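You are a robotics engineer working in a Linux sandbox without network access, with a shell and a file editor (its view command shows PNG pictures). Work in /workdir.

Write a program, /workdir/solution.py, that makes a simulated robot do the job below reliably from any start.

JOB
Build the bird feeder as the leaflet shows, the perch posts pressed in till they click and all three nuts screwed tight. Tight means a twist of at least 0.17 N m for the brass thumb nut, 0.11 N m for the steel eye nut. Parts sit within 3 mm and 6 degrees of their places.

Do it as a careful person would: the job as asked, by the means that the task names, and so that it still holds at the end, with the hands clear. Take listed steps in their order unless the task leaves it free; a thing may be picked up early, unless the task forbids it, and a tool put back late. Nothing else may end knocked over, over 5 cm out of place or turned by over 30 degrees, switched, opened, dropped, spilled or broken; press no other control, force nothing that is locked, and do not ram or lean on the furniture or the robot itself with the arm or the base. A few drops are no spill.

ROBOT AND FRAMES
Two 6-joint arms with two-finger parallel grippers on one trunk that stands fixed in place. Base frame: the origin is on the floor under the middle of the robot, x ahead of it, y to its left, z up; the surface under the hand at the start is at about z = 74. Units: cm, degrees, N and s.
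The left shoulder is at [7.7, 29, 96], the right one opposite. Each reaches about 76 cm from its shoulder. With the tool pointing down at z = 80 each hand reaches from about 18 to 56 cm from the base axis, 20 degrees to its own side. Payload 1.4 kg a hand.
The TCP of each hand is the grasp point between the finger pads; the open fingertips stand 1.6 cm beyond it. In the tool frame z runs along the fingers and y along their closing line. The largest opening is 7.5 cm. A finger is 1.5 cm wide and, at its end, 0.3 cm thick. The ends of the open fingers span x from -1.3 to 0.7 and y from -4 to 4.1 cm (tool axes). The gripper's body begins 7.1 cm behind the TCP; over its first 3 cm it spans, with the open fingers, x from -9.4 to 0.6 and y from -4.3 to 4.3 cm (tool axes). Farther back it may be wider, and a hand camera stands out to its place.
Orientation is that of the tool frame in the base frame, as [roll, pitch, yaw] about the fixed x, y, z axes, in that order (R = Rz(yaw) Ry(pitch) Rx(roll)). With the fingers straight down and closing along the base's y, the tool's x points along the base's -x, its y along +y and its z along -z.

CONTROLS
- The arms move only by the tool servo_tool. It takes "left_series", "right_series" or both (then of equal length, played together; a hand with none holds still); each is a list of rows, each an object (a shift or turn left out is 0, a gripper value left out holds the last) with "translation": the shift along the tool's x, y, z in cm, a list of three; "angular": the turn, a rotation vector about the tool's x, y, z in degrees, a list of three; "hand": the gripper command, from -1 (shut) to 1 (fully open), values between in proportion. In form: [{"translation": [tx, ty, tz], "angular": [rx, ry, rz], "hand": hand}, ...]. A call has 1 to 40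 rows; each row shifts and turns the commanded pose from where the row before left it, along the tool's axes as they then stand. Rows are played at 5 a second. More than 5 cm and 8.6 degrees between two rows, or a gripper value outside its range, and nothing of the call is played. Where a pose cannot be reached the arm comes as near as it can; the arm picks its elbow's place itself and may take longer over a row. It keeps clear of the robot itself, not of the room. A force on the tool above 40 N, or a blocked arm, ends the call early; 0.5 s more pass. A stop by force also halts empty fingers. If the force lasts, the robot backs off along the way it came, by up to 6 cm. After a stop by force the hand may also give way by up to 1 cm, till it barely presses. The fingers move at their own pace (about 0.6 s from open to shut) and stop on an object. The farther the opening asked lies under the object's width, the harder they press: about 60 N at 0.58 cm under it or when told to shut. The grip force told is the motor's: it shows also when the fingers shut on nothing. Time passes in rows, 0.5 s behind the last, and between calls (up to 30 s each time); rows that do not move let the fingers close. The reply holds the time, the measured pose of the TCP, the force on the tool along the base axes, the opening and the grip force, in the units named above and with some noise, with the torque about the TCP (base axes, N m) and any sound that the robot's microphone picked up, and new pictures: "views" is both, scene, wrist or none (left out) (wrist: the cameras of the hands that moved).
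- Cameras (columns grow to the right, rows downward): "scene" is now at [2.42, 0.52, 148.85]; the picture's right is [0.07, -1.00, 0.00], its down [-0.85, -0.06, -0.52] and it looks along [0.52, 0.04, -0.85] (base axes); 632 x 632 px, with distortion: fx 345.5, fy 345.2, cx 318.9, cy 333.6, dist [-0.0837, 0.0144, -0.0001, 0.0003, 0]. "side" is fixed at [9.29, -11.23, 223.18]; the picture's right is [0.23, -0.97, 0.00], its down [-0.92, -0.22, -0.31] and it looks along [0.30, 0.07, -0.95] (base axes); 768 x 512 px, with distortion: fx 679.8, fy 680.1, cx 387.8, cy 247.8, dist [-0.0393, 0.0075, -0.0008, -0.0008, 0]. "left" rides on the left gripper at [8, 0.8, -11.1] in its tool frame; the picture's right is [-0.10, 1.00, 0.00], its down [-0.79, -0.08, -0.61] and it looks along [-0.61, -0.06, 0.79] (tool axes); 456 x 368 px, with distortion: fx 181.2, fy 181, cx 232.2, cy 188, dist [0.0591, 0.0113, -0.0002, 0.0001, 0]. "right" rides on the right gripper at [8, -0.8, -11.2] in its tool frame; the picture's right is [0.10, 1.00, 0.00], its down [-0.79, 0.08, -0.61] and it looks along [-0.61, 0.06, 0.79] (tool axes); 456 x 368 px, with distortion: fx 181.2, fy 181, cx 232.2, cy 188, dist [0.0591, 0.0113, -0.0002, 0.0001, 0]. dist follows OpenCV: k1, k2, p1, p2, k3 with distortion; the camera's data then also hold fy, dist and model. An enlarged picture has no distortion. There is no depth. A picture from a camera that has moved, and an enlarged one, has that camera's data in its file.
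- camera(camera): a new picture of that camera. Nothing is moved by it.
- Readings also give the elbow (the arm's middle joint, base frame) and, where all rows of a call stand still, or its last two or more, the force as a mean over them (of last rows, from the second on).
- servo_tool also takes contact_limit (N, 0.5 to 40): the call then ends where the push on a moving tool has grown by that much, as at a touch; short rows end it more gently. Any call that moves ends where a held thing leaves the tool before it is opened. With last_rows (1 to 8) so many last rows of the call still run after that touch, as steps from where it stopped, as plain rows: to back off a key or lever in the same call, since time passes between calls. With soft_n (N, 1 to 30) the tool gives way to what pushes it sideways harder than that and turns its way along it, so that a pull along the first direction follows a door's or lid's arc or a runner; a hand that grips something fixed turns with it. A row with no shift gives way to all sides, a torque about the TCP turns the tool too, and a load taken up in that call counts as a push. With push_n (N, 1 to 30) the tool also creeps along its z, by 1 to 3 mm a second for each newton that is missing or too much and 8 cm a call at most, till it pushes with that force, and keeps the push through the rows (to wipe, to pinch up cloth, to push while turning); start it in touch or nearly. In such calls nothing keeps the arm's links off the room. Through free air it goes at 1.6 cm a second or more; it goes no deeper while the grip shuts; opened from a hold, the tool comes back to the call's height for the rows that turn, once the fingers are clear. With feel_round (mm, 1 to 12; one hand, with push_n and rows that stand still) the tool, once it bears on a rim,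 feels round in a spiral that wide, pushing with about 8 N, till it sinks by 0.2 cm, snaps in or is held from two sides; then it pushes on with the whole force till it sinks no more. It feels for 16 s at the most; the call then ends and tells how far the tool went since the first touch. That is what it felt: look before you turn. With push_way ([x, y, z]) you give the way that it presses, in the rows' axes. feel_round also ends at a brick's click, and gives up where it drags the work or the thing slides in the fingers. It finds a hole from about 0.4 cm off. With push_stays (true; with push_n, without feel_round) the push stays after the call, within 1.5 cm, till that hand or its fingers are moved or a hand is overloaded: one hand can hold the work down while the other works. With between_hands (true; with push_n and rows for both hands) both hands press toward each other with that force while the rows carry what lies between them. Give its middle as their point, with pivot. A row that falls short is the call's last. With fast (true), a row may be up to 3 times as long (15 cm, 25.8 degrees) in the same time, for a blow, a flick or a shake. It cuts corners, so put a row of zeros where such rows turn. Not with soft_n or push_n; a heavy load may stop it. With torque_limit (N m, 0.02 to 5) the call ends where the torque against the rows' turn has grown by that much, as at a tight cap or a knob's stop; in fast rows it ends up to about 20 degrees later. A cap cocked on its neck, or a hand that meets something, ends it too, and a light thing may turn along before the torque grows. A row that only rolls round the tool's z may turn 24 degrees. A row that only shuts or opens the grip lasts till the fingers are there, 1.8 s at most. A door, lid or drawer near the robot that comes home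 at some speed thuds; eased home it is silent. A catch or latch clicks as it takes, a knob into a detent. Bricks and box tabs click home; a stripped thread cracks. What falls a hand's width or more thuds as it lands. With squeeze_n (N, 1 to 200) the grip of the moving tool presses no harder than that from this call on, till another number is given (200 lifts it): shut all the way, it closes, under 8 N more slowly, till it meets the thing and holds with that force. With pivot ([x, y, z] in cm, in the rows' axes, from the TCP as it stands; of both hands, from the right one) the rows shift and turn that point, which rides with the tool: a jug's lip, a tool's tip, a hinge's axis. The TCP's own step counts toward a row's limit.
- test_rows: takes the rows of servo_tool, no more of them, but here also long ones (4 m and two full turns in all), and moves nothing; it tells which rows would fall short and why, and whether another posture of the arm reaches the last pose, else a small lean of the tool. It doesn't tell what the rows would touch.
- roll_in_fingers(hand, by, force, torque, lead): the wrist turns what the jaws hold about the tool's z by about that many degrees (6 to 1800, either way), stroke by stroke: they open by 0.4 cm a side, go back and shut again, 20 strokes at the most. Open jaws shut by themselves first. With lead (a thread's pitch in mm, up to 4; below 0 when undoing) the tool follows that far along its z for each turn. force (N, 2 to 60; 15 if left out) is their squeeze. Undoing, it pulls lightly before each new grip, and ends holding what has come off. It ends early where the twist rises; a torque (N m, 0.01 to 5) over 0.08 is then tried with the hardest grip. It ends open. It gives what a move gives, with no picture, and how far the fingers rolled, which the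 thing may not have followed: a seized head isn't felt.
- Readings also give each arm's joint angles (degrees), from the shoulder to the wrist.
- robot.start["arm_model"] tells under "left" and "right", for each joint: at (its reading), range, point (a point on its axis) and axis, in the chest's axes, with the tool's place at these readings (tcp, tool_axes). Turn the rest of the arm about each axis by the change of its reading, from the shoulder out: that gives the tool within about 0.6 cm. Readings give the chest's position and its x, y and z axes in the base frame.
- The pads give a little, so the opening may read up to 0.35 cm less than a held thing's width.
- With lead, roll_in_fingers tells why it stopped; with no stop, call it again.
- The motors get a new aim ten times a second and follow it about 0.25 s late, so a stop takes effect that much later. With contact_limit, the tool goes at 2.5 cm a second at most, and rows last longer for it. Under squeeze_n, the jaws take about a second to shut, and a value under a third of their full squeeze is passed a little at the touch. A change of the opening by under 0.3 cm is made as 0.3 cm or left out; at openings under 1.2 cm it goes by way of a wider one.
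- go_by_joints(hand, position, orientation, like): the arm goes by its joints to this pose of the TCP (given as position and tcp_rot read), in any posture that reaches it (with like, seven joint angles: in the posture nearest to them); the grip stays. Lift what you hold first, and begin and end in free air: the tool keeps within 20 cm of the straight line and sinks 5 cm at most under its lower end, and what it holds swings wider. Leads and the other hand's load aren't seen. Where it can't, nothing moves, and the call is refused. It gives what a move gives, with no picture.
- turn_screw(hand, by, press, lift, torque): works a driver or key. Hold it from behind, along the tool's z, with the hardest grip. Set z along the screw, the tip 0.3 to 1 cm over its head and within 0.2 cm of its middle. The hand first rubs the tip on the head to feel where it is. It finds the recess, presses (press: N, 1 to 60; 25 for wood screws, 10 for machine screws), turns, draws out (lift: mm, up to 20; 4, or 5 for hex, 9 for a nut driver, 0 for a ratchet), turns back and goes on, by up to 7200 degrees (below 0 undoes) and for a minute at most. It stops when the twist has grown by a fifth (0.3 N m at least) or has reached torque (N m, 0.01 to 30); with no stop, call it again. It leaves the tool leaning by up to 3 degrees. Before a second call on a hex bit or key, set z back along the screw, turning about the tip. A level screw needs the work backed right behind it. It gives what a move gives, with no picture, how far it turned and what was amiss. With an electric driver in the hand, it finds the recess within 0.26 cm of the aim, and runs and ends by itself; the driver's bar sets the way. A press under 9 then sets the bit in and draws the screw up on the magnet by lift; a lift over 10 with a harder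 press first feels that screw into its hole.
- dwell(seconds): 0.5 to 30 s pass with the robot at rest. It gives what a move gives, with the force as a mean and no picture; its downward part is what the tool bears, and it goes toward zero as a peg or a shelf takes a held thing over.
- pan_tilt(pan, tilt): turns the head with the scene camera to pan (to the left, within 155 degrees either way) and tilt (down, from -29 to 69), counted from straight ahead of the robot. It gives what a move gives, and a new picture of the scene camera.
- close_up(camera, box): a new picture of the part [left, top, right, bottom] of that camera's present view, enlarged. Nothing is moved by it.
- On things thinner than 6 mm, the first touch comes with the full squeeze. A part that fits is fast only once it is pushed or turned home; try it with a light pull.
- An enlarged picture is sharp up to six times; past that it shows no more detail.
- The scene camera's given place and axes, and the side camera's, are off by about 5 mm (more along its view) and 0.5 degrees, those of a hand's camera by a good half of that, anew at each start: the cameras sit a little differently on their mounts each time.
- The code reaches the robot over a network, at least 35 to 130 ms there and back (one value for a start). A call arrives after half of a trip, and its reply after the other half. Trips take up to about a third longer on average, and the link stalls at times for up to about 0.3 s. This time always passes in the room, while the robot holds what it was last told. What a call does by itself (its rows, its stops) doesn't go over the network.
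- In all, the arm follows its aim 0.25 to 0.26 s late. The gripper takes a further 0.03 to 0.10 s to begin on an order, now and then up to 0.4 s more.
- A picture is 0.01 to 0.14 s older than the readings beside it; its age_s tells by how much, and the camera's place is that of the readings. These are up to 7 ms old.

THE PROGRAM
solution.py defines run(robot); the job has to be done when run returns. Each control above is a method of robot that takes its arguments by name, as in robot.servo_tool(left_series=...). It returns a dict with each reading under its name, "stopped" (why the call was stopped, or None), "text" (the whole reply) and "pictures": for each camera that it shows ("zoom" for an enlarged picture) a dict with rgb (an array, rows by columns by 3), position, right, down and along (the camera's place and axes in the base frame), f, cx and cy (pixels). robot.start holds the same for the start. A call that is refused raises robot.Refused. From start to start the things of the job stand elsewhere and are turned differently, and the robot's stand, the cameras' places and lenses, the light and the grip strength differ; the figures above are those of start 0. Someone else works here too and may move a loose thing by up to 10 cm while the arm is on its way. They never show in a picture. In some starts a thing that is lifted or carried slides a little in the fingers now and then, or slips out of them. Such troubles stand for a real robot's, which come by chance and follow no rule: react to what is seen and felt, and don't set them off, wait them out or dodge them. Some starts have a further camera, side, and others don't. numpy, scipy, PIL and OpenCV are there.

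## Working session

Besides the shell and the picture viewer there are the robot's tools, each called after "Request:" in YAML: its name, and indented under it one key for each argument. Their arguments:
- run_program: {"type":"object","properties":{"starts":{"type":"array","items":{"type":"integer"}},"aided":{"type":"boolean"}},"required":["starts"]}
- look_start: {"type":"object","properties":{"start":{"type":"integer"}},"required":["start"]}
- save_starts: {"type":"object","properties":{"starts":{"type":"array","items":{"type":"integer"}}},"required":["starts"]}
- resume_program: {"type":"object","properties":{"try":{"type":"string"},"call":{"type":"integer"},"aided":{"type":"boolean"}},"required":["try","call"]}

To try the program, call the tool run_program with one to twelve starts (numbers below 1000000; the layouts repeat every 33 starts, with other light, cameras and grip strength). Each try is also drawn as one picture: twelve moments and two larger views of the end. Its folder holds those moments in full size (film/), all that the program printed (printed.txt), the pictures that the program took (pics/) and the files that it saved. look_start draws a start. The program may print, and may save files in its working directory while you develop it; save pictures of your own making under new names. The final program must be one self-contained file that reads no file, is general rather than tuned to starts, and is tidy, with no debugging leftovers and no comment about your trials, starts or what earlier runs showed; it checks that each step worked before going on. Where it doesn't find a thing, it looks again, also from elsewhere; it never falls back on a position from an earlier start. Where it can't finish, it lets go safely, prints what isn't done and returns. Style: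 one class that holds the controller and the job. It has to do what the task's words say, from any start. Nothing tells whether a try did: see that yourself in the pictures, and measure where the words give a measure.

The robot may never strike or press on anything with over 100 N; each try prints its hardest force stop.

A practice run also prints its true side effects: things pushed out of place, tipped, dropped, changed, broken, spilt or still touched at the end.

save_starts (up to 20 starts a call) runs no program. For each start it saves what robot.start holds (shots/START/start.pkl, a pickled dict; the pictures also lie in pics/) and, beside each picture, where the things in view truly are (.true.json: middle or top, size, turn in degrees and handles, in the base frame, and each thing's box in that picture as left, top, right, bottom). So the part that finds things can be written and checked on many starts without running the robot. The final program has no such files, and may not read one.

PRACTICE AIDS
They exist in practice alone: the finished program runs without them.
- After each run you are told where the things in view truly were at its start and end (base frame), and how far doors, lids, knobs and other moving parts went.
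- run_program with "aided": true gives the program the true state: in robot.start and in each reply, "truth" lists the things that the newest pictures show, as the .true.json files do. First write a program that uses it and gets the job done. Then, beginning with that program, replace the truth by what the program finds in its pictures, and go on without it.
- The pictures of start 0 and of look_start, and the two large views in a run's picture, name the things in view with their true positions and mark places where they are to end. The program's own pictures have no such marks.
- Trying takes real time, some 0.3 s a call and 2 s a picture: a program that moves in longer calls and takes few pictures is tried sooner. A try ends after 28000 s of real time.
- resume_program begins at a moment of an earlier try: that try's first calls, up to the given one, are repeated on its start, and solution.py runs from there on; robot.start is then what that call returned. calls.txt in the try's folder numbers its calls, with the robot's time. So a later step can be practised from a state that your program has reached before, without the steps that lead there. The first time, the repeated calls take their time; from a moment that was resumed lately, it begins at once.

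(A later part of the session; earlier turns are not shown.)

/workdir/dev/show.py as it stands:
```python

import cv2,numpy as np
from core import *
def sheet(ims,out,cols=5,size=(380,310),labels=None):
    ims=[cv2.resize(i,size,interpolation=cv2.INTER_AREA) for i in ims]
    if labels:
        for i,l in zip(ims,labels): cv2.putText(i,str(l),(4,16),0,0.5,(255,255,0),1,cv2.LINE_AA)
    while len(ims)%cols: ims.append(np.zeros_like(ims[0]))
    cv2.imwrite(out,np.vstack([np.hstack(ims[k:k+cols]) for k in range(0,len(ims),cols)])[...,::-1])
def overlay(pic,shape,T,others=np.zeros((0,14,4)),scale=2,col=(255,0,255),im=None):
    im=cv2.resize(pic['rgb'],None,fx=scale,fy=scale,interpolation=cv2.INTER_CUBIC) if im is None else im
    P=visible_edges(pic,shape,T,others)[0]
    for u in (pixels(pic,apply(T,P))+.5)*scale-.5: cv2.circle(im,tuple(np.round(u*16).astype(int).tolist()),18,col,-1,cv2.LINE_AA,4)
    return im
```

```bash
cd /workdir && sed -n '/^#1299/,/^#1348/p' runs/036_start16/out.txt | cut -c1-420 | head -60; grep -n "^ *13[0-4][0-9]" runs/036_start16/moves.txt | cut -c1-260 | head -60
```

```text
#1299 1702s carry thumb 1 zmax 96
   [1233] scene floor s0.89 n142 part0.24 moved0.00 odd0
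   [1234] left ALL s0.64 n226 part0.00 moved0.24 odd1
   [1235] left floor s0.00 n6 part0.00 moved0.00 odd0
   [1236] left rod 1 s0.51 n36 part0.48 moved0.21 odd3
   [1237] left thumb 1 s0.62 n69 part0.73 moved0.17 odd1
   [1238] scene floor s0.91 n25 part0.04 moved0.01 odd0
   [1239] scene rod 1 s0.00 n3 part0.00 moved0.00 odd0
   [1240] scene bar s0.77 n86 part0.47 moved0.03 odd1
   [1241] scene thumb 1 s0.80 n26 part0.28 moved0.17 odd2
   [1242] left floor s0.00 n0 part0.00 moved0.00 odd0
   [1243] left rod 1 s0.59 n11 part0.15 moved0.08 odd1
   [1244] left bar s0.86 n36 part0.15 moved0.05 odd1
   [1245] left thumb 1 s0.59 n69 part0.73 moved0.03 odd1
   [1246] left floor s0.00 n0 part0.00 moved0.00 odd0
   [1247] left rod 1 s0.00 n3 part0.00 moved0.00 odd0
   [1248] left bar s0.84 n36 part0.15 moved0.07 odd1
   [1249] left thumb 1 s0.59 n69 part0.73 moved0.01 odd0
      off [0.03 0.05 1.01]
   [1250] scene floor s0.89 n141 part0.24 moved0.03 odd1
   [1251] left floor s0.00 n0 part0.00 moved0.00 odd0
   [1252] left rod 1 s0.00 n0 part0.00 moved0.00 odd0
   [1253] left bar s0.86 n33 part0.14 moved0.08 odd2
   [1254] left thumb 1 s0.61 n69 part0.73 moved0.04 odd3
      off [0.13 0.11 0.41]
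#1317 1722s swung None 80 -80 [-0.8, 0.1, -4.1] [0.0, 0.0, 0.06] 2.38
   [1255] scene floor s0.89 n142 part0.24 moved0.01 odd0
   [1256] left floor s0.00 n0 part0.00 moved0.00 odd0
   [1257] left rod 1 s0.00 n0 part0.00 moved0.00 odd0
   [1258] left bar s0.83 n52 part0.22 moved0.18 odd11
   [1259] left thumb 1 s0.59 n69 part0.73 moved0.09 odd6
      off [-0.17 -0.24  0.34]
#1320 1727s swung None -80 80 [-2.1, 2.4, -10.5] [-0.15, -0.05, -0.04] 2.38
      off [0.17 0.03 0.59]
   [1260] left floor s0.00 n0 part0.00 moved0.00 odd0
   [1261] left rod 1 s0.00 n0 part0.00 moved0.00 odd0
   [1262] left bar s0.86 n44 part0.19 moved0.49 odd15
   [1263] left thumb 1 s0.71 n69 part0.73 moved0.03 odd1
      off [ 0.05 -0.1   0.94]
   [1264] scene floor s0.87 n142 part0.24 moved0.40 odd1
   [1265] left floor s0.00 n0 part0.00 moved0.00 odd0
   [1266] left rod 1 s0.00 n0 part0.00 moved0.00 odd0
   [1267] left bar s0.89 n29 part0.12 moved0.08 odd2
   [1268] left thumb 1 s0.66 n69 part0.74 moved0.03 odd3
      off [0.15 0.17 0.38]
#1329 1738s swung None 81 -79 [-5.3, 3.2, -8.2] [-0.17, -0.25, 0.06] 2.38
   [1269] scene floor s0.90 n131 part0.22 moved0.07 odd3
   [1270] left floor s0.00 n2 part0.00 moved0.00 odd0
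   [1271] left rod 1 s0.00 n0 part0.00 moved0.00 odd0
   [1272] left bar s0.83 n51 part0.21 moved0.16 odd8
   [1273] left thumb 1 s0.68 n68 part0.73 moved0.12 odd9
      off [-0.19 -0.25  0.39]
#1332 1744s swung None -80 80 [-4.4, 2.6, -10.8] [-0.23, -0.12, -0.05] 2.34
      off [0.25 0.07 0.59]
   [1274] left floor s0.00 n0 part0.00 moved0.00 odd0
   [1275] left rod 1 s0.00 n0 part0.00 moved0.00 odd0
   [1276] left bar s0.77 n44 part0.19 moved0.47 odd15
   [1277] left thumb 1 s0.66 n66 part0.72 moved0.07 odd6
      off [-0.15 -0.08  0.99]
   [1278] scene floor s0.89 n143 part0.24 moved0.32 odd1
600:1300 1708.2 (7.9) servo_tool {} rows[22] l p[43.18, 3.71, 95.81] F[1.8, -0.2, 0.3] M[0.0, 0.01, -0.01] w2.38 f37.0
601:1304 1709.8 (1.5) servo_tool {} rows[2] l p[43.06, 3.89, 93.54] F[0.2, -1.2, 1.1] M[0.01, -0.03, 0.0] w2.38 f36.5
602:1307 1711.2 (1.3) servo_tool {} rows[1] l p[43.05, 3.7, 93.48] F[-1.7, 1.0, -0.4] M[-0.01, 0.0, 0.01] w2.38 f36.9
603:1308 1712.0 (0.9) servo_tool {} rows[1] l p[43.14, 3.58, 93.38] F[-0.8, 0.7, -1.1] M[0.01, 0.01, 0.01] w2.38 f36.6
604:1309 1712.7 (0.9) servo_tool {} rows[1] l p[43.08, 3.63, 93.23] F[-3.4, 1.9, -1.7] M[0.0, 0.01, -0.01] w2.38 f37.3
605:1310 1713.5 (1.0) servo_tool {} rows[1] l p[43.18, 3.68, 93.36] F[-1.7, 0.7, -0.2] M[-0.02, 0.01, -0.02] w2.38 f36.7
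606:1312 1714.6 (1.7) servo_tool {} rows[1] l p[43.09, 3.62, 93.2] F[2.1, -1.1, 0.6] M[-0.01, 0.0, 0.0] w2.38 f36.5
607:1313 1715.4 (1.4) servo_tool {} rows[1] l p[43.1, 3.68, 93.28] F[2.8, -1.8, 0.7] M[0.01, 0.02, 0.02] w2.38 f37.6
608:1314 1717.0 (3.3) servo_tool {} rows[5] l p[43.14, 3.59, 92.72] F[5.8, -3.2, 1.6] M[0.18, 0.23, -0.04] w2.38 f36.2
609:1317 1722.1 (13.3) servo_tool {'fast': True, 'torque_limit': 0.15} rows[20] l p[43.53, 3.85, 92.62] F[-0.8, 0.1, -4.1] M[0.0, 0.0, 0.06] w2.38 f36.9
610:1320 1727.2 (15.1) servo_tool {'fast': True} rows[20] l p[43.12, 3.59, 92.86] F[-2.1, 2.4, -10.5] M[-0.15, -0.05, -0.04] w2.38 f36.2
611:1321 1728.2 (3.4) servo_tool {} rows[2] l p[42.94, 3.57, 93.26] F[-0.3, -0.4, -11.2] M[-0.19, -0.15, -0.01] w2.38 f36.4
612:1322 1729.0 (3.7) servo_tool {} rows[1] l p[42.92, 3.57, 93.35] F[2.9, -1.8, -8.3] M[-0.02, 0.05, 0.0] w2.38 f36.7
613:1324 1730.0 (5.4) servo_tool {} rows[1] l p[42.9, 3.49, 93.83] F[2.3, -1.0, -9.7] M[-0.13, -0.09, 0.01] w2.38 f37.0
614:1325 1730.8 (3.9) servo_tool {} rows[1] l p[43.0, 3.53, 93.72] F[-2.9, 1.0, -11.3] M[-0.22, -0.1, 0.04] w2.38 f36.5
615:1326 1732.2 (6.8) servo_tool {} rows[4] l p[43.44, 3.48, 93.15] F[4.7, -3.9, -4.9] M[0.07, 0.15, 0.02] w2.38 f36.1
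616:1329 1738.5 (27.7) servo_tool {'fast': True, 'torque_limit': 0.15} rows[21] l p[43.84, 3.51, 92.73] F[-5.3, 3.2, -8.2] M[-0.17, -0.25, 0.06] w2.38 f35.6
617:1332 1743.6 (22.7) servo_tool {'fast': True} rows[20] l p[43.61, 3.45, 93.04] F[-4.4, 2.6, -10.8] M[-0.23, -0.12, -0.05] w2.34 f35.4
618:1333 1744.5 (5.4) servo_tool {} rows[2] l p[43.57, 3.36, 93.49] F[3.2, -2.3, -9.9] M[-0.21, -0.08, 0.02] w2.38 f35.1
619:1334 1745.3 (4.2) servo_tool {} rows[1] l p[43.49, 3.35, 93.61] F[5.0, -3.4, -7.8] M[0.03, 0.03, 0.02] w2.34 f34.6
620:1335 1746.1 (4.3) servo_tool {} rows[1] l p[43.47, 3.4, 93.56] F[3.5, -1.8, -7.8] M[-0.02, 0.03, 0.02] w2.34 f34.3
621:1336 1746.9 (4.3) servo_tool {} rows[1] l p[43.4, 3.4, 93.56] F[-1.5, 1.1, -10.9] M[-0.17, -0.12, 0.06] w2.34 f33.9
622:1337 1747.7 (4.1) servo_tool {} rows[1] l p[43.42, 3.4, 93.55] F[0.6, -1.6, -9.4] M[-0.13, 0.02, 0.04] w2.34 f34.3
623:1339 1748.7 (5.4) servo_tool {} rows[1] l p[43.28, 3.34, 93.67] F[-3.4, 2.1, -12.5] M[-0.19, -0.16, 0.03] w2.34 f35.2
624:1340 1749.5 (4.4) servo_tool {} rows[1] l p[43.23, 3.32, 93.87] F[-4.9, 2.4, -11.9] M[-0.25, -0.11, 0.02] w2.34 f34.6
625:1341 1751.1 (8.1) servo_tool {} rows[5] l p[43.75, 3.3, 93.25] F[4.4, -2.9, -6.2] M[-0.01, 0.15, 0.01] w2.34 f33.9
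626:1344 1756.3 (24.5) servo_tool {'fast': True, 'torque_limit': 0.15} rows[21] l p[44.14, 3.43, 92.91] F[1.3, -1.7, -4.9] M[-0.06, -0.06, 0.03] w2.34 f33.3
627:1347 1761.5 (20.5) servo_tool {'fast': True} rows[20] l p[43.94, 3.14, 93.36] F[5.0, -3.1, -7.8] M[-0.06, 0.12, 0.0] w2.34 f34.0
628:1348 1762.4 (3.3) servo_tool {} rows[3] l p[43.87, 3.13, 93.38] F[2.9, -1.8, -9.3] M[-0.12, -0.1, 0.01] w2.34 f33.4
630:1349 1763.3 (3.2) go_by_joints {'hand': 'left', 'position': [43.87, 3.13, 93.38], 'like': [32.2, 51.4, 0.0, 40.3, 86.5, 95.1, 66.9], 'orientation': [179.7, 5.399999999999995, -145.2]} rows[0] l p[44.02, 3.12, 93.15] F[2.6, -2.1, -1.0] M[0.06, 0.08, -0.01] 
```

```bash
cd /workdir && python3 tools/pics.py 036_start16 1305-1348 && cat tools/pics.py | head -40
```

```text
#!/usr/bin/env python3
"""pics.py [RUN] k1 k2 ... | a-b  -> tmp/a.jpg of the fit overlays"""
import sys,glob,os,cv2; sys.path.insert(0,'/workdir/dev')
from show import sheet
a=sys.argv[1:]; d=sorted(glob.glob('/workdir/runs/*_start*'))[-1]
if '_' in a[0]: d='/workdir/runs/'+a.pop(0)
fs=sorted(glob.glob(d+'/f0*.jpg')+glob.glob(d+'/f1*.jpg')+glob.glob(d+'/f2*.jpg')); out=[]
for x in a:
    lo,hi=(map(int,x.split('-')) if '-' in x else (int(x),int(x)))
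    out+=[f for f in fs if lo<=int(f[-8:-4])<=hi] or [f for f in fs if int(f[-8:-4])<=lo][-1:]
n=len(out); cols=1 if n==1 else 2 if n<=4 else 3 if n<=9 else 4 if n<=16 else 5
w={1:800,2:600,3:450,4:360,5:300}[cols]
if os.path.exists('/workdir/tmp/a.jpg'): os.remove('/workdir/tmp/a.jpg')
sheet([cv2.imread(f)[...,::-1] for f in out],'/workdir/tmp/a.jpg',cols,(w,int(w*.8)),[f[-8:-4] for f in out])
```

```bash
cd /workdir && python3 tools/pics.py 036_start16 1236 1237 1241 1244 1245 1253 1254 1258 1259 1262 1263 1264 1272 1273 1276 1277; ls runs/036_start16 | grep -v "^f" | head -30
```

```text
calls.txt
hunt826.jpg
hunt827.jpg
hunt831.jpg
hunt832.jpg
hunt837.jpg
hunt838.jpg
moves.txt
out.txt
pics
printed.txt
snap0043.pkl
snap0060.pkl
snap0063.pkl
snap0107.pkl
snap0262.pkl
snap0294.pkl
snap0337.pkl
snap0376.pkl
snap0407.pkl
snap0446.pkl
snap0487.pkl
snap0518.pkl
snap0533.pkl
snap0587.pkl
snap0602.pkl
snap0631.pkl
snap0647.pkl
snap0699.pkl
snap0715.pkl
```

View /workdir/tmp/a.jpg

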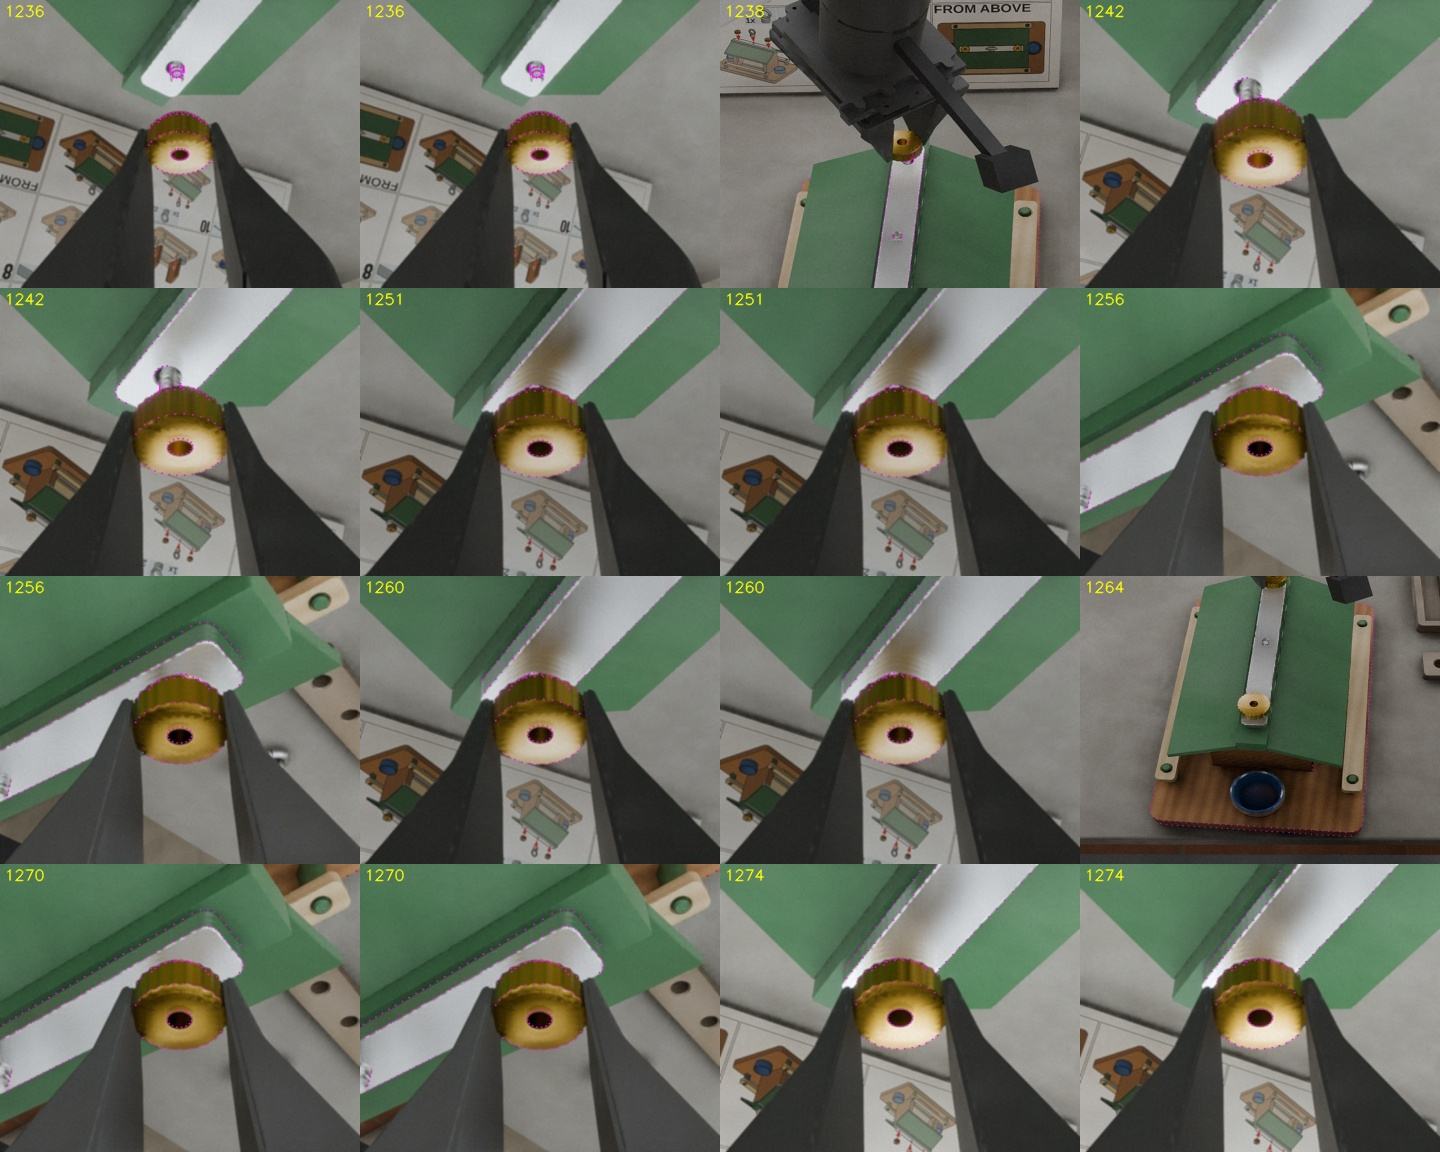

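```bash
cd /workdir && sed -n '/^#43 /,/^#410/p' runs/036_start16/out.txt | grep -v "^   \[" | cut -c1-200 | head -150
```

```text
#43 35s MOVE wedge left fit cost 2.8 w3.9 tilt 11 slant 0 to [45.59  2.59 75.16] grasp at [-3.47  0.    2.62]
#51 45s before closing [ 0.04  0.04 -0.05  0.   -0.   -0.  ] [-1.0, -0.5, 0.3]
#52 47s closed 3.85 3.94
#54 48s in hand [-0.05  0.01  0.03 -0.24  0.4   0.58]
#55 48s carry wedge RRT
#60 61s SETBACK stopped in row 1 (left hand): the held thing left the tool; the commanded pose is now the measured one [('install', 2871), ('carry_out', 2267), ('deliver', 2274), ('fit_in', 2420), ('b
SNAP 60 setback t=61 wall 147 cpu 20 {'servo_tool': 59, 'pan_tilt': 2, 'close_up': 64}
#62 63s carry wedge RRT
#63 72s SETBACK a part slipped out of the fingers [('recover', 2897), ('take_stock', 1497), ('park', 2085), ('go', 2061), ('play', 1288)]
SNAP 63 setback t=72 wall 162 cpu 21 {'servo_tool': 73, 'pan_tilt': 2, 'close_up': 64, 'go_by_joints': 0}
#76 80s confirm wedge [0.3  0.3  0.29 0.09] needs 0.51 colour 0.32 part 0.89
#77 80s confirm wedge [0.24 0.2  0.23 0.25] needs 0.52 colour 0.20 part 0.49
#78 80s confirm wedge [0.31 0.23 0.29 0.29] needs 0.49 colour 0.32 part 0.89
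#79 80s confirm wedge [0.13 0.1  0.21 0.21] needs 0.51 colour 0.22 part 0.78
#80 80s confirm wedge [0.33 0.12 0.28 0.21] needs 0.51 colour 0.34 part 0.57
#81 80s confirm wedge [0.49 0.58 0.47 0.35] needs 0.42 colour 0.73 part 0.80
missing ['cup 2']
#81 80s None
#82 80s rake wedge right 0.5063564289333464 [-5.9  -1.11  0.  ] 20.99999999999997
#90 130s pressed 0.65 [-0.07  0.03 -0.52] [-2.2, -0.6, 0.2]
#91 134s raked None [1.7, 2.9, 1.1]
missing ['cup 2']
#102 141s None
#103 141s rake wedge left 0.45171636740080756 [-5.85 -1.32  0.  ] 13.999999999999972
#107 185s SETBACK wedge is not where it was [('install', 2867), ('make_way', 2792), ('rake', 2752), ('make_sure', 2131)]
SNAP 107 setback t=185 wall 450 cpu 131 {'servo_tool': 173, 'pan_tilt': 2, 'close_up': 140, 'go_by_joints': 0}
#121 197s confirm wedge [0.3  0.3  0.3  0.09] needs 0.51 colour 0.32 part 0.88
#122 197s confirm wedge [0.27 0.2  0.25 0.27] needs 0.52 colour 0.18 part 0.49
#123 197s confirm wedge [0.28 0.25 0.28 0.24] needs 0.52 colour 0.12 part 0.49
#124 197s confirm wedge [0.32 0.22 0.29 0.29] needs 0.48 colour 0.32 part 0.89
#125 197s confirm wedge [0.32 0.12 0.27 0.28] needs 0.51 colour 0.34 part 0.57
#126 197s confirm wedge [0.14 0.11 0.2  0.21] needs 0.51 colour 0.21 part 0.80
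#127 197s confirm wedge [0.65 0.52 0.33 0.37] needs 0.42 colour 0.78 part 0.86
missing ['cup 2']
#127 197s MOVE wedge right fit cost 6.1 w3.9 tilt 11 slant 8 to [45.52  2.79 75.24] grasp at [-1.97  0.    2.62]
#128 197s rake wedge right 0.19575135245357456 [-5.91 -1.01  0.  ] 14.000000000000028
#136 248s pressed 0.65 [-0.14 -0.01 -0.39] [-3.2, -2.4, 1.8]
#137 251s raked None [4.4, -0.3, 3.6]
missing ['cup 2']
#148 258s MOVE wedge right fit cost 6.2 w3.9 tilt 11 slant 8 to [45.49  2.82 75.25] grasp at [-1.97  0.    2.62]
#149 258s rake wedge right 0.4226671955021326 [-5.89 -1.15  0.  ] 13.999999999999972
#157 304s pressed 0.65 [-0.07 -0.02 -0.36] [-1.7, -1.4, 1.7]
#158 308s raked None [2.7, 0.0, 2.7]
missing ['cup 2']
#169 315s MOVE wedge right fit cost 5.2 w3.9 tilt 11 slant 8 to [45.42  2.85 75.26] grasp at [-1.97  0.    2.62]
#170 315s rake wedge right 0.24488594277628162 [-5.9  -1.07  0.  ] 14.0
#179 363s pressed 0.65 [ 0.    0.08 -0.38] [-1.2, -0.7, 3.4]
#180 367s raked None [4.1, -0.4, 5.1]
missing ['cup 2']
#191 375s MOVE wedge right fit cost 5.7 w3.9 tilt 15 slant 8 to [45.25  2.91 75.27] grasp at [-2.02  0.    2.77]
#192 375s rake wedge left 0.14621090276791845 [-3.95  4.52  0.  ] 0.0
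#200 421s pressed 0.65 [-0.13  0.04 -0.38] [-0.3, -0.3, 1.5]
#201 424s raked None [2.3, -1.1, 0.4]
missing ['cup 2']
#212 431s MOVE wedge right fit cost 5.6 w3.9 tilt 7 slant 8 to [45.17  2.99 75.27] grasp at [-3.71  0.    2.59]
#213 431s rake wedge left 0.10010769734888988 [-5.7   1.86  0.  ] 7.000000000000028
#221 477s pressed 0.65 [-0.03  0.02 -0.49] [-3.3, 1.1, 3.9]
#222 481s raked None [3.8, 0.7, 4.9]
missing ['cup 2']
#233 487s MOVE wedge right fit cost 5.6 w3.9 tilt 7 slant 8 to [45.04  3.04 75.28] grasp at [-3.71  0.    2.59]
#241 503s before closing [-0.03  0.11  0.08 -0.    0.    0.  ] [-1.1, -0.4, 0.5]
#242 505s closed 3.89 3.94
#244 506s in hand [ 0.03 -0.   -0.11 -0.02 -0.26  0.  ]
#245 506s carry wedge zmax 83
      off [-0.   -0.    1.04 -0.    0.03  1.09]
      off [-0.04  0.14  0.15 -0.04  0.18  0.2 ]
#256 518s probed 0.55 [1.1, 0.6, 0.4] [0.0, -0.02, -0.01]
      off [-0.13  0.18  0.03 -0.13  0.23  0.06]
      off [-0.13  0.11  0.14 -0.13  0.05  0.06]
#262 521s left at [True] True
SNAP 262 ('install', ('wedge',)) t=521 wall 1155 cpu 434 {'servo_tool': 435, 'pan_tilt': 2, 'close_up': 275, 'go_by_joints': 0}
#262 521s MOVE pan 2 right fit cost 1.8 w4.0 tilt 14 slant 0 to [44.84 -1.9  75.16] grasp at [ 2.42 -0.    2.63]
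#271 535s before closing [-0.03  0.   -0.04 -0.   -0.    0.  ] [0.3, -0.9, 1.0]
#272 537s closed 3.92 3.96
#274 538s in hand [ 0.12  0.01  0.05  0.4  -0.1   0.09]
#275 538s carry pan 2 zmax 83
      off [ 0.07 -0.1   1.06  0.07 -0.06  1.  ]
      off [ 0.18 -0.03  0.18  0.18  0.01  0.08]
#285 552s probed 0.6 [-1.3, -1.4, 0.2] [0.0, -0.03, -0.05]
      off [0.07 0.08 0.17 0.07 0.09 0.07]
      off [-0.41  0.12  0.32 -0.41  0.05  0.61]
#291 555s left at [True] False
      off [-0.33  0.09  0.51 -0.33  0.08  0.59]
#293 563s left at [True, True] False
#294 563s as seated 0.7025719404613439 0.6258534090238905 0.10205360267683039
#294 563s SETBACK pan 2 does not sit in its place [('install', 2871), ('carry_out', 2267), ('deliver', 2274), ('fit_in', 2426), ('check_seat', 2457)]
SNAP 294 setback t=563 wall 1216 cpu 442 {'servo_tool': 467, 'pan_tilt': 2, 'close_up': 293, 'go_by_joints': 0}
missing ['cup 2']
#304 564s MOVE pan 2 left fit cost 2.3 w4.0 tilt 5 slant 0 to [44.92 -1.85 75.13] grasp at [ 3.71 -0.    2.69]
#313 583s before closing [ 0.06  0.   -0.04  0.   -0.   -0.  ] [0.1, -0.4, 0.4]
#314 584s closed 3.92 3.96
#316 586s in hand [ 0.21 -0.02  0.14 -0.78  0.21  0.36]
#317 586s carry pan 2 zmax 82
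      off [-0.03 -0.03  1.1  -0.03 -0.01  1.11]
      off [-0.01 -0.07  0.22 -0.01 -0.05  0.21]
      off [ 0.01 -0.03  0.16  0.01 -0.01  0.17]
#327 597s probed 0.57 [-3.1, 2.0, 1.4] [0.05, 0.03, -0.02]
      off [-0.04 -0.07  0.22 -0.04 -0.05  0.22]
      off [-0.26  0.02  0.29 -0.26  0.05  0.58]
#333 600s left at [True] False
      off [-0.2  -0.06  0.45 -0.2  -0.04  0.52]
#336 614s left at [True, True] False
#337 614s as seated 0.6891991918475706 0.6312414783666435 0.10320345701539217
#337 614s SETBACK pan 2 does not sit in its place [('install', 2871), ('carry_out', 2267), ('deliver', 2274), ('fit_in', 2426), ('check_seat', 2457)]
SNAP 337 setback t=614 wall 1291 cpu 453 {'servo_tool': 503, 'pan_tilt': 2, 'close_up': 321, 'go_by_joints': 0}
missing ['cup 2']
#346 614s MOVE pan 2 left fit cost 1.9 w4.0 tilt 9 slant 0 to [44.9  -1.81 75.15] grasp at [ 2.32 -0.    2.66]
#355 630s before closing [-0.08  0.   -0.11 -0.    0.    0.  ] [-2.4, 2.7, 0.1]
#356 631s closed 3.92 3.96
#358 632s in hand [ 0.18 -0.02  0.   -0.59 -0.14  0.05]
#359 632s carry pan 2 zmax 82
      off [-0.01  0.1   1.   -0.01  0.1   1.02]
      off [ 0.04 -0.02  0.18  0.04 -0.05  0.18]
#368 642s probed 0.55 [1.5, -0.8, 0.7] [0.0, 0.04, 0.01]
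      off [-0.02 -0.07  0.16 -0.02 -0.08  0.19]
      off [-0.22 -0.02  0.29 -0.22  0.01  0.54]
#374 646s left at [True] False
      off [-0.07 -0.06  0.27 -0.07 -0.08  0.31]
#376 655s left at [True, True] True
SNAP 376 ('install', ('pan',)) t=655 wall 1369 cpu 461 {'servo_tool': 542, 'pan_tilt': 2, 'close_up': 349, 'go_by_joints': 0}
#376 655s MOVE pan 1 left fit cost 1.8 w4.0 tilt 14 slant 0 to [45.25  7.97 75.12] grasp at [-2.42  0.    2.63]
#385 666s before closing [-0.07 -0.06  0.09  0.    0.    0.  ] [0.2, 0.2, 0.2]
#386 667s closed 3.92 3.96
#388 669s in hand [ 0.08 -0.02 -0.06 -0.78  0.23  0.23]
#389 669s carry pan 1 zmax 83
      off [-0.03  0.05  1.08 -0.03  0.07  1.06]
      off [ 0.06 -0.01  0.12  0.06  0.    0.11]
#398 680s probed 0.61 [-0.6, 0.8, 0.6] [0.0, 0.01, 0.02]
      off [0.01 0.04 0.15 0.01 0.07 0.11]
      off [-0.24  0.02  0.5  -0.24  0.01  0.26]
#404 683s left at [True] False
      off [-0.22 -0.    0.58 -0.22  0.03  0.48]
#406 689s left at [True, True] False
#407 689s as seated 0.7123858905070392 0.5117411180698493 0.12183671954811574
#407 689s SETBACK pan 1 does not sit in its place [('install', 2871), ('carry_out', 2267), ('deliver', 2274), ('fit_in', 2426), ('check_seat', 2457)]
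SNAP 407 setback t=689 wall 1432 cpu 465 {'servo_tool': 579, 'pan_tilt': 2, 'close_up': 373, 'go_by_joints': 0}
missing ['cup 2']
#416 689s MOVE pan 1 left fit cost 3.9 w0.1 tilt 1 slant 0 to [45.26  7.97 75.12] grasp at [ 5.63 -0.1   2.55]
#425 704s before closing [-0.03  0.07  0.02 -0.    0.   -0.  ] [3.6, -1.6, 0.9]
#426 706s closed 0.22 0.15
#428 708s in hand [ 0.06  0.05 -0.06 -0.01 -0.07  0.08]
#429 708s carry pan 1 zmax 83
      off [ 0.12 -0.04  1.15  0.12 -0.04  1.2 ]
      off [ 0.01 -0.13  0.14  0.01 -0.13  0.17]
#440 719s probed 0.57 [1.6, -0.5, -0.6] [-0.02, -0.03, 0.0]
      off [0.03 0.12 0.07 0.03 0.11 0.13]
      off [ 0.08  0.12 -0.    0.08 -0.04  0.31]
#446 723s left at [True] True
SNAP 446 ('install', ('pan',)) t=723 wall 1499 cpu 472 {'servo_tool': 608, 'pan_tilt': 2, 'close_up': 402, 'go_by_joints': 0}
#456 736s before closing [ 0.01 -0.06 -0.04  0.    0.01  0.  ] [-0.4, 1.3, 3.1]
```

```bash
cd /workdir && sed -n '/^#285 /,/^#294 .*SETBACK/p;/^#398 /,/^#407 .*SETBACK/p' runs/036_start16/out.txt | cut -c1-150; sed -n '/^#63 /,/^#82 /p' runs/036_start16/out.txt | grep -i "wedge" | tail -5| cut -c1-150; ls runs/036_start16/*.jpg | grep -v "/f[0-9]" | head; cat tmp/ld.py
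```

```text
#285 552s probed 0.6 [-1.3, -1.4, 0.2] [0.0, -0.03, -0.05]
   [273] scene floor s0.83 n356 part0.60 moved0.01 odd0
   [274] right floor s0.78 n133 part0.24 moved0.15 odd6
   [275] right pan 2 s0.60 n114 part0.43 moved0.10 odd7
      off [0.07 0.08 0.17 0.07 0.09 0.07]
   [276] scene floor s0.83 n360 part0.61 moved0.02 odd0
   [277] right floor s0.73 n199 part0.36 moved0.01 odd2
   [278] right pan 2 s0.65 n138 part0.49 moved0.46 odd9
      off [-0.41  0.12  0.32 -0.41  0.05  0.61]
#291 555s left at [True] False
   [279] scene floor s0.76 n379 part0.64 moved0.04 odd1
   [280] scene pan 2 s0.73 n210 part0.72 moved0.10 odd1
      off [-0.33  0.09  0.51 -0.33  0.08  0.59]
#293 563s left at [True, True] False
#294 563s as seated 0.7025719404613439 0.6258534090238905 0.10205360267683039
#294 563s SETBACK pan 2 does not sit in its place [('install', 2871), ('carry_out', 2267), ('deliver', 2274), ('fit_in', 2426), ('check_seat', 2457)]
#398 680s probed 0.61 [-0.6, 0.8, 0.6] [0.0, 0.01, 0.02]
   [386] scene floor s0.86 n324 part0.54 moved0.01 odd0
   [387] left floor s0.75 n102 part0.18 moved0.08 odd4
   [388] left pan 1 s0.51 n114 part0.43 moved0.08 odd6
      off [0.01 0.04 0.15 0.01 0.07 0.11]
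   [389] scene floor s0.86 n332 part0.56 moved0.01 odd0
   [390] left floor s0.76 n135 part0.24 moved0.12 odd3
   [391] left pan 1 s0.61 n138 part0.47 moved0.42 odd8
      off [-0.24  0.02  0.5  -0.24  0.01  0.26]
#404 683s left at [True] False
   [392] scene floor s0.81 n293 part0.49 moved0.01 odd0
   [393] scene pan 1 s0.71 n293 part1.00 moved0.17 odd2
      off [-0.22 -0.    0.58 -0.22  0.03  0.48]
#406 689s left at [True, True] False
#407 689s as seated 0.7123858905070392 0.5117411180698493 0.12183671954811574
#407 689s SETBACK pan 1 does not sit in its place [('install', 2871), ('carry_out', 2267), ('deliver', 2274), ('fit_in', 2426), ('check_seat', 2457)]
#78 80s confirm wedge [0.31 0.23 0.29 0.29] needs 0.49 colour 0.32 part 0.89
#79 80s confirm wedge [0.13 0.1  0.21 0.21] needs 0.51 colour 0.22 part 0.78
#80 80s confirm wedge [0.33 0.12 0.28 0.21] needs 0.51 colour 0.34 part 0.57
#81 80s confirm wedge [0.49 0.58 0.47 0.35] needs 0.42 colour 0.73 part 0.80
#82 80s rake wedge right 0.5063564289333464 [-5.9  -1.11  0.  ] 20.99999999999997
runs/036_start16/hunt826.jpg
runs/036_start16/hunt827.jpg
runs/036_start16/hunt831.jpg
runs/036_start16/hunt832.jpg
runs/036_start16/hunt837.jpg
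runs/036_start16/hunt838.jpg
runs/036_start16/survey102.jpg
runs/036_start16/survey1264.jpg
runs/036_start16/survey127.jpg
runs/036_start16/survey1401.jpg
import sys,pickle,time; sys.path.insert(0,'/workdir/dev')
from rig import *
class NoRobot:
    n=0;t=0
def ld(f):
    b=Dev.__new__(Dev); b.__dict__.update(pickle.load(open('/workdir/runs/'+f,'rb'))); b.robot=NoRobot(); return b
```

```bash
cd /workdir && python3 tools/pics.py 036_start16 275 278 280 281 388 391 393 394; python3 - <<'E'
import cv2
a=cv2.imread('/workdir/tmp/a.jpg'); cv2.imwrite('/workdir/tmp/b.jpg',a)
s=[cv2.imread('/workdir/runs/036_start16/survey%d.jpg'%k) for k in (102,127,233)]
print([x.shape for x in s if x is not None])
E
```

```text
[(634, 1153, 3), (631, 1147, 3), (631, 1147, 3)]
```

View /workdir/tmp/b.jpg

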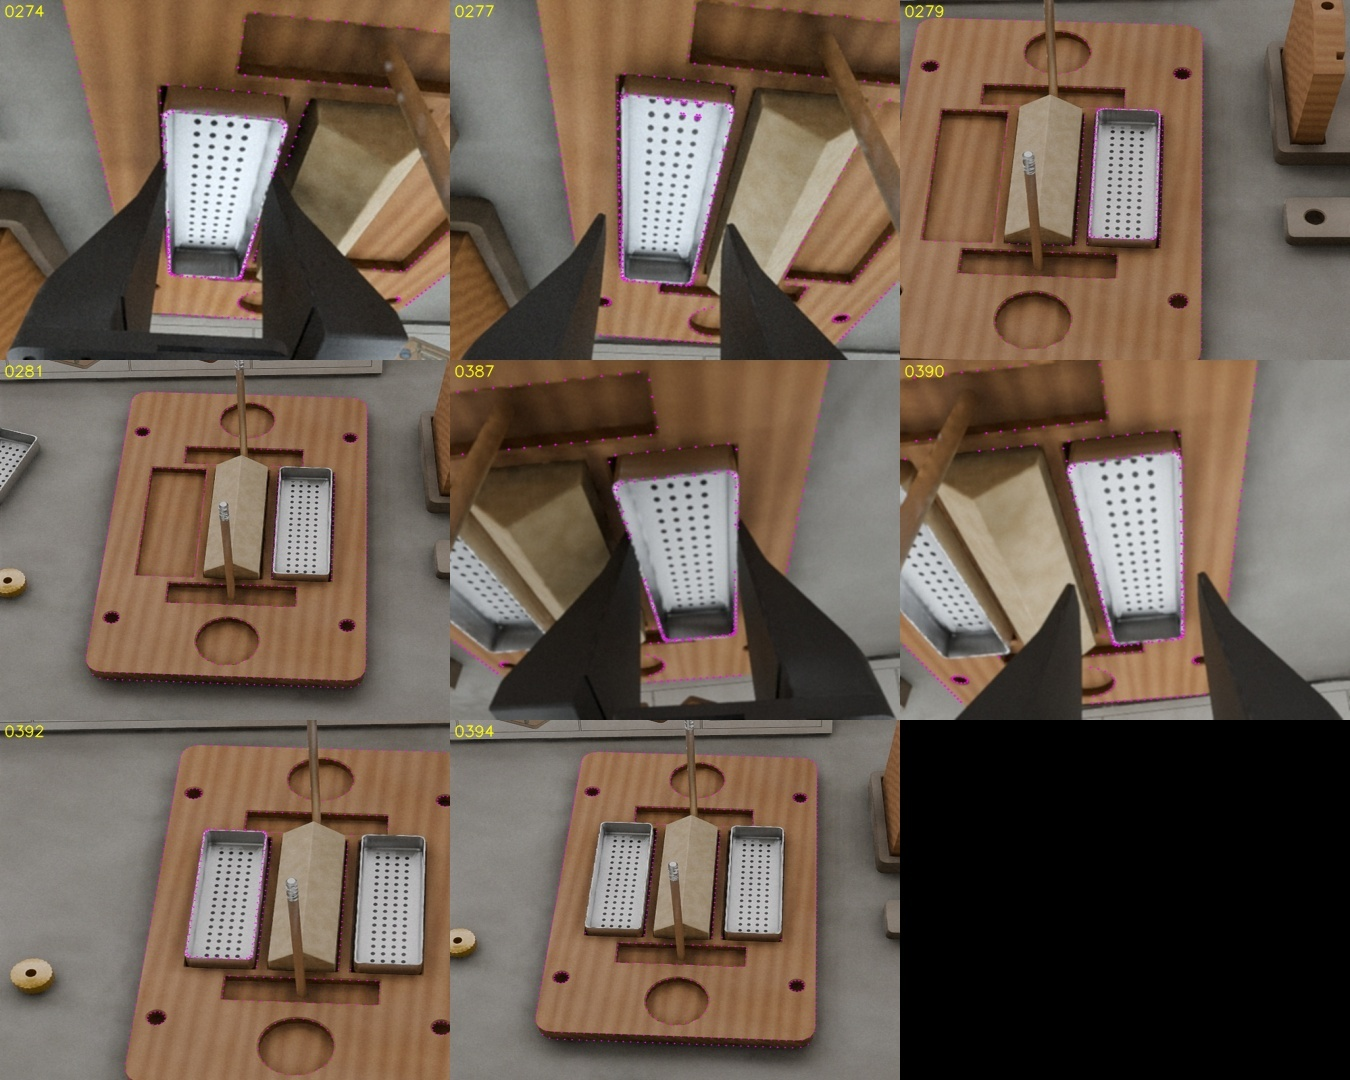

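View /workdir/runs/036_start16/survey127.jpg

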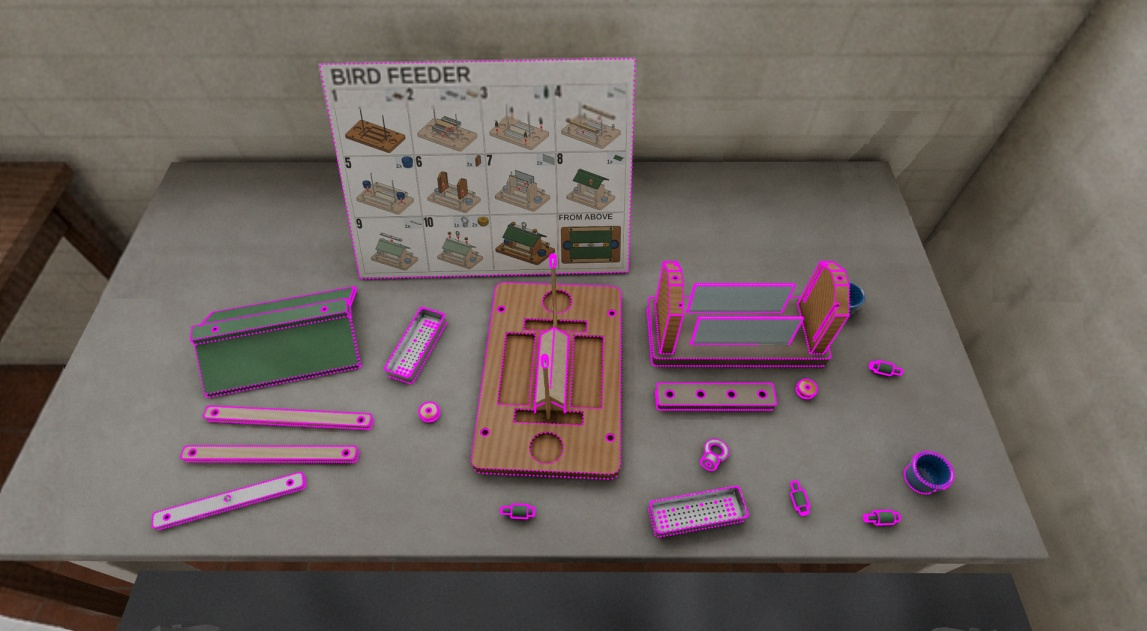

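```bash
cd /workdir && for f in runs/0[23]*/out.txt; do n=$(grep -c "in hand" $f); s=$(grep -n "SETBACK.*\(left the tool\|slipped\)" $f | cut -d: -f1); echo -n "$(dirname $f | cut -c6-) picks=$n: "; for l in $s; do head -$l $f | grep "MOVE\|relay" | tail -1 | awk '{printf "%s %s %s | ", $1,$4,$5}'; sed -n ${l}p $f | grep -o "^#[0-9]*\|('[a-z_]*'" | tr -d "('" | tr '\n' ' ' | cut -c1-90; echo -n " ;; "; done; echo; done 2>/dev/null | cut -c1-400
```

```text
020_start8 picks=6: 
021_start8 picks=9: 
022_start10 picks=5: 
022_start11 picks=2: 
022_start18 picks=7: 
022_start8 picks=4: 
023_start18 picks=1: 
024_start18 picks=0: 
025_start18 picks=0: 
026_start0 picks=1: #60 wedge left | #74 install carry_out fit_in bring_over hover travel go insist 
 ;; 
026_start1 picks=0: 
026_start10 picks=21: 
026_start6 picks=4: 
027_start10 picks=0: 
028_start10 picks=3: 
028_start11 picks=4: 
028_start2 picks=5: 
028_start8 picks=5: 
029_start10 picks=12: 
029_start11 picks=28: 
029_start6 picks=7: 
029_start8 picks=25: 
030_start10 picks=4: 
030_start11 picks=4: 
030_start2 picks=3: #53 2.8 0.66 | #54 hand_over travel go insist 
 ;; 
030_start8 picks=4: 
031_start0 picks=0: 
031_start1 picks=0: 
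031_start10 picks=0: 
031_start11 picks=0: 
031_start2 picks=0: 
031_start3 picks=0: 
031_start4 picks=0: 
031_start5 picks=0: 
031_start6 picks=0: 
031_start7 picks=0: 
031_start8 picks=0: 
031_start9 picks=0: 
032_start12 picks=0: 
032_start13 picks=0: 
032_start14 picks=0: 
032_start15 picks=0: 
032_start16 picks=0: 
032_start17 picks=0: 
032_start18 picks=0: 
032_start19 picks=0: 
033_start11 picks=27: 
033_start14 picks=26: #539 cup 1 | #550 install carry_out pick lift_out lift insist 
 ;; #539 cup 1 | #553 recover take_stock park go play 
 ;; 
033_start4 picks=17: 
033_start9 picks=27: 
034_start1 picks=0: 
034_start12 picks=0: 
034_start5 picks=0: 
034_start6 picks=0: 
035_start1 picks=3: #74 go rake clear_lane set_aside carry_out pick lift_out lift insist 
 ;; 
035_start12 picks=0: 
035_start5 picks=2: 
035_start6 picks=0: 
036_start1 picks=1: 
036_start12 picks=14: 
036_start16 picks=27: #43 wedge left | #60 install carry_out deliver fit_in bring_over insist 
 ;; #43 wedge left | #63 recover take_stock park go play 
 ;; #1237 thumb 1 | #1250 install carry_out pick lift_out lift insist 
 ;; 
036_start5 picks=12: #327 post 2 | #342 install carry_out deliver fit_in bring_over hover travel go insist 
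 ;; 
```

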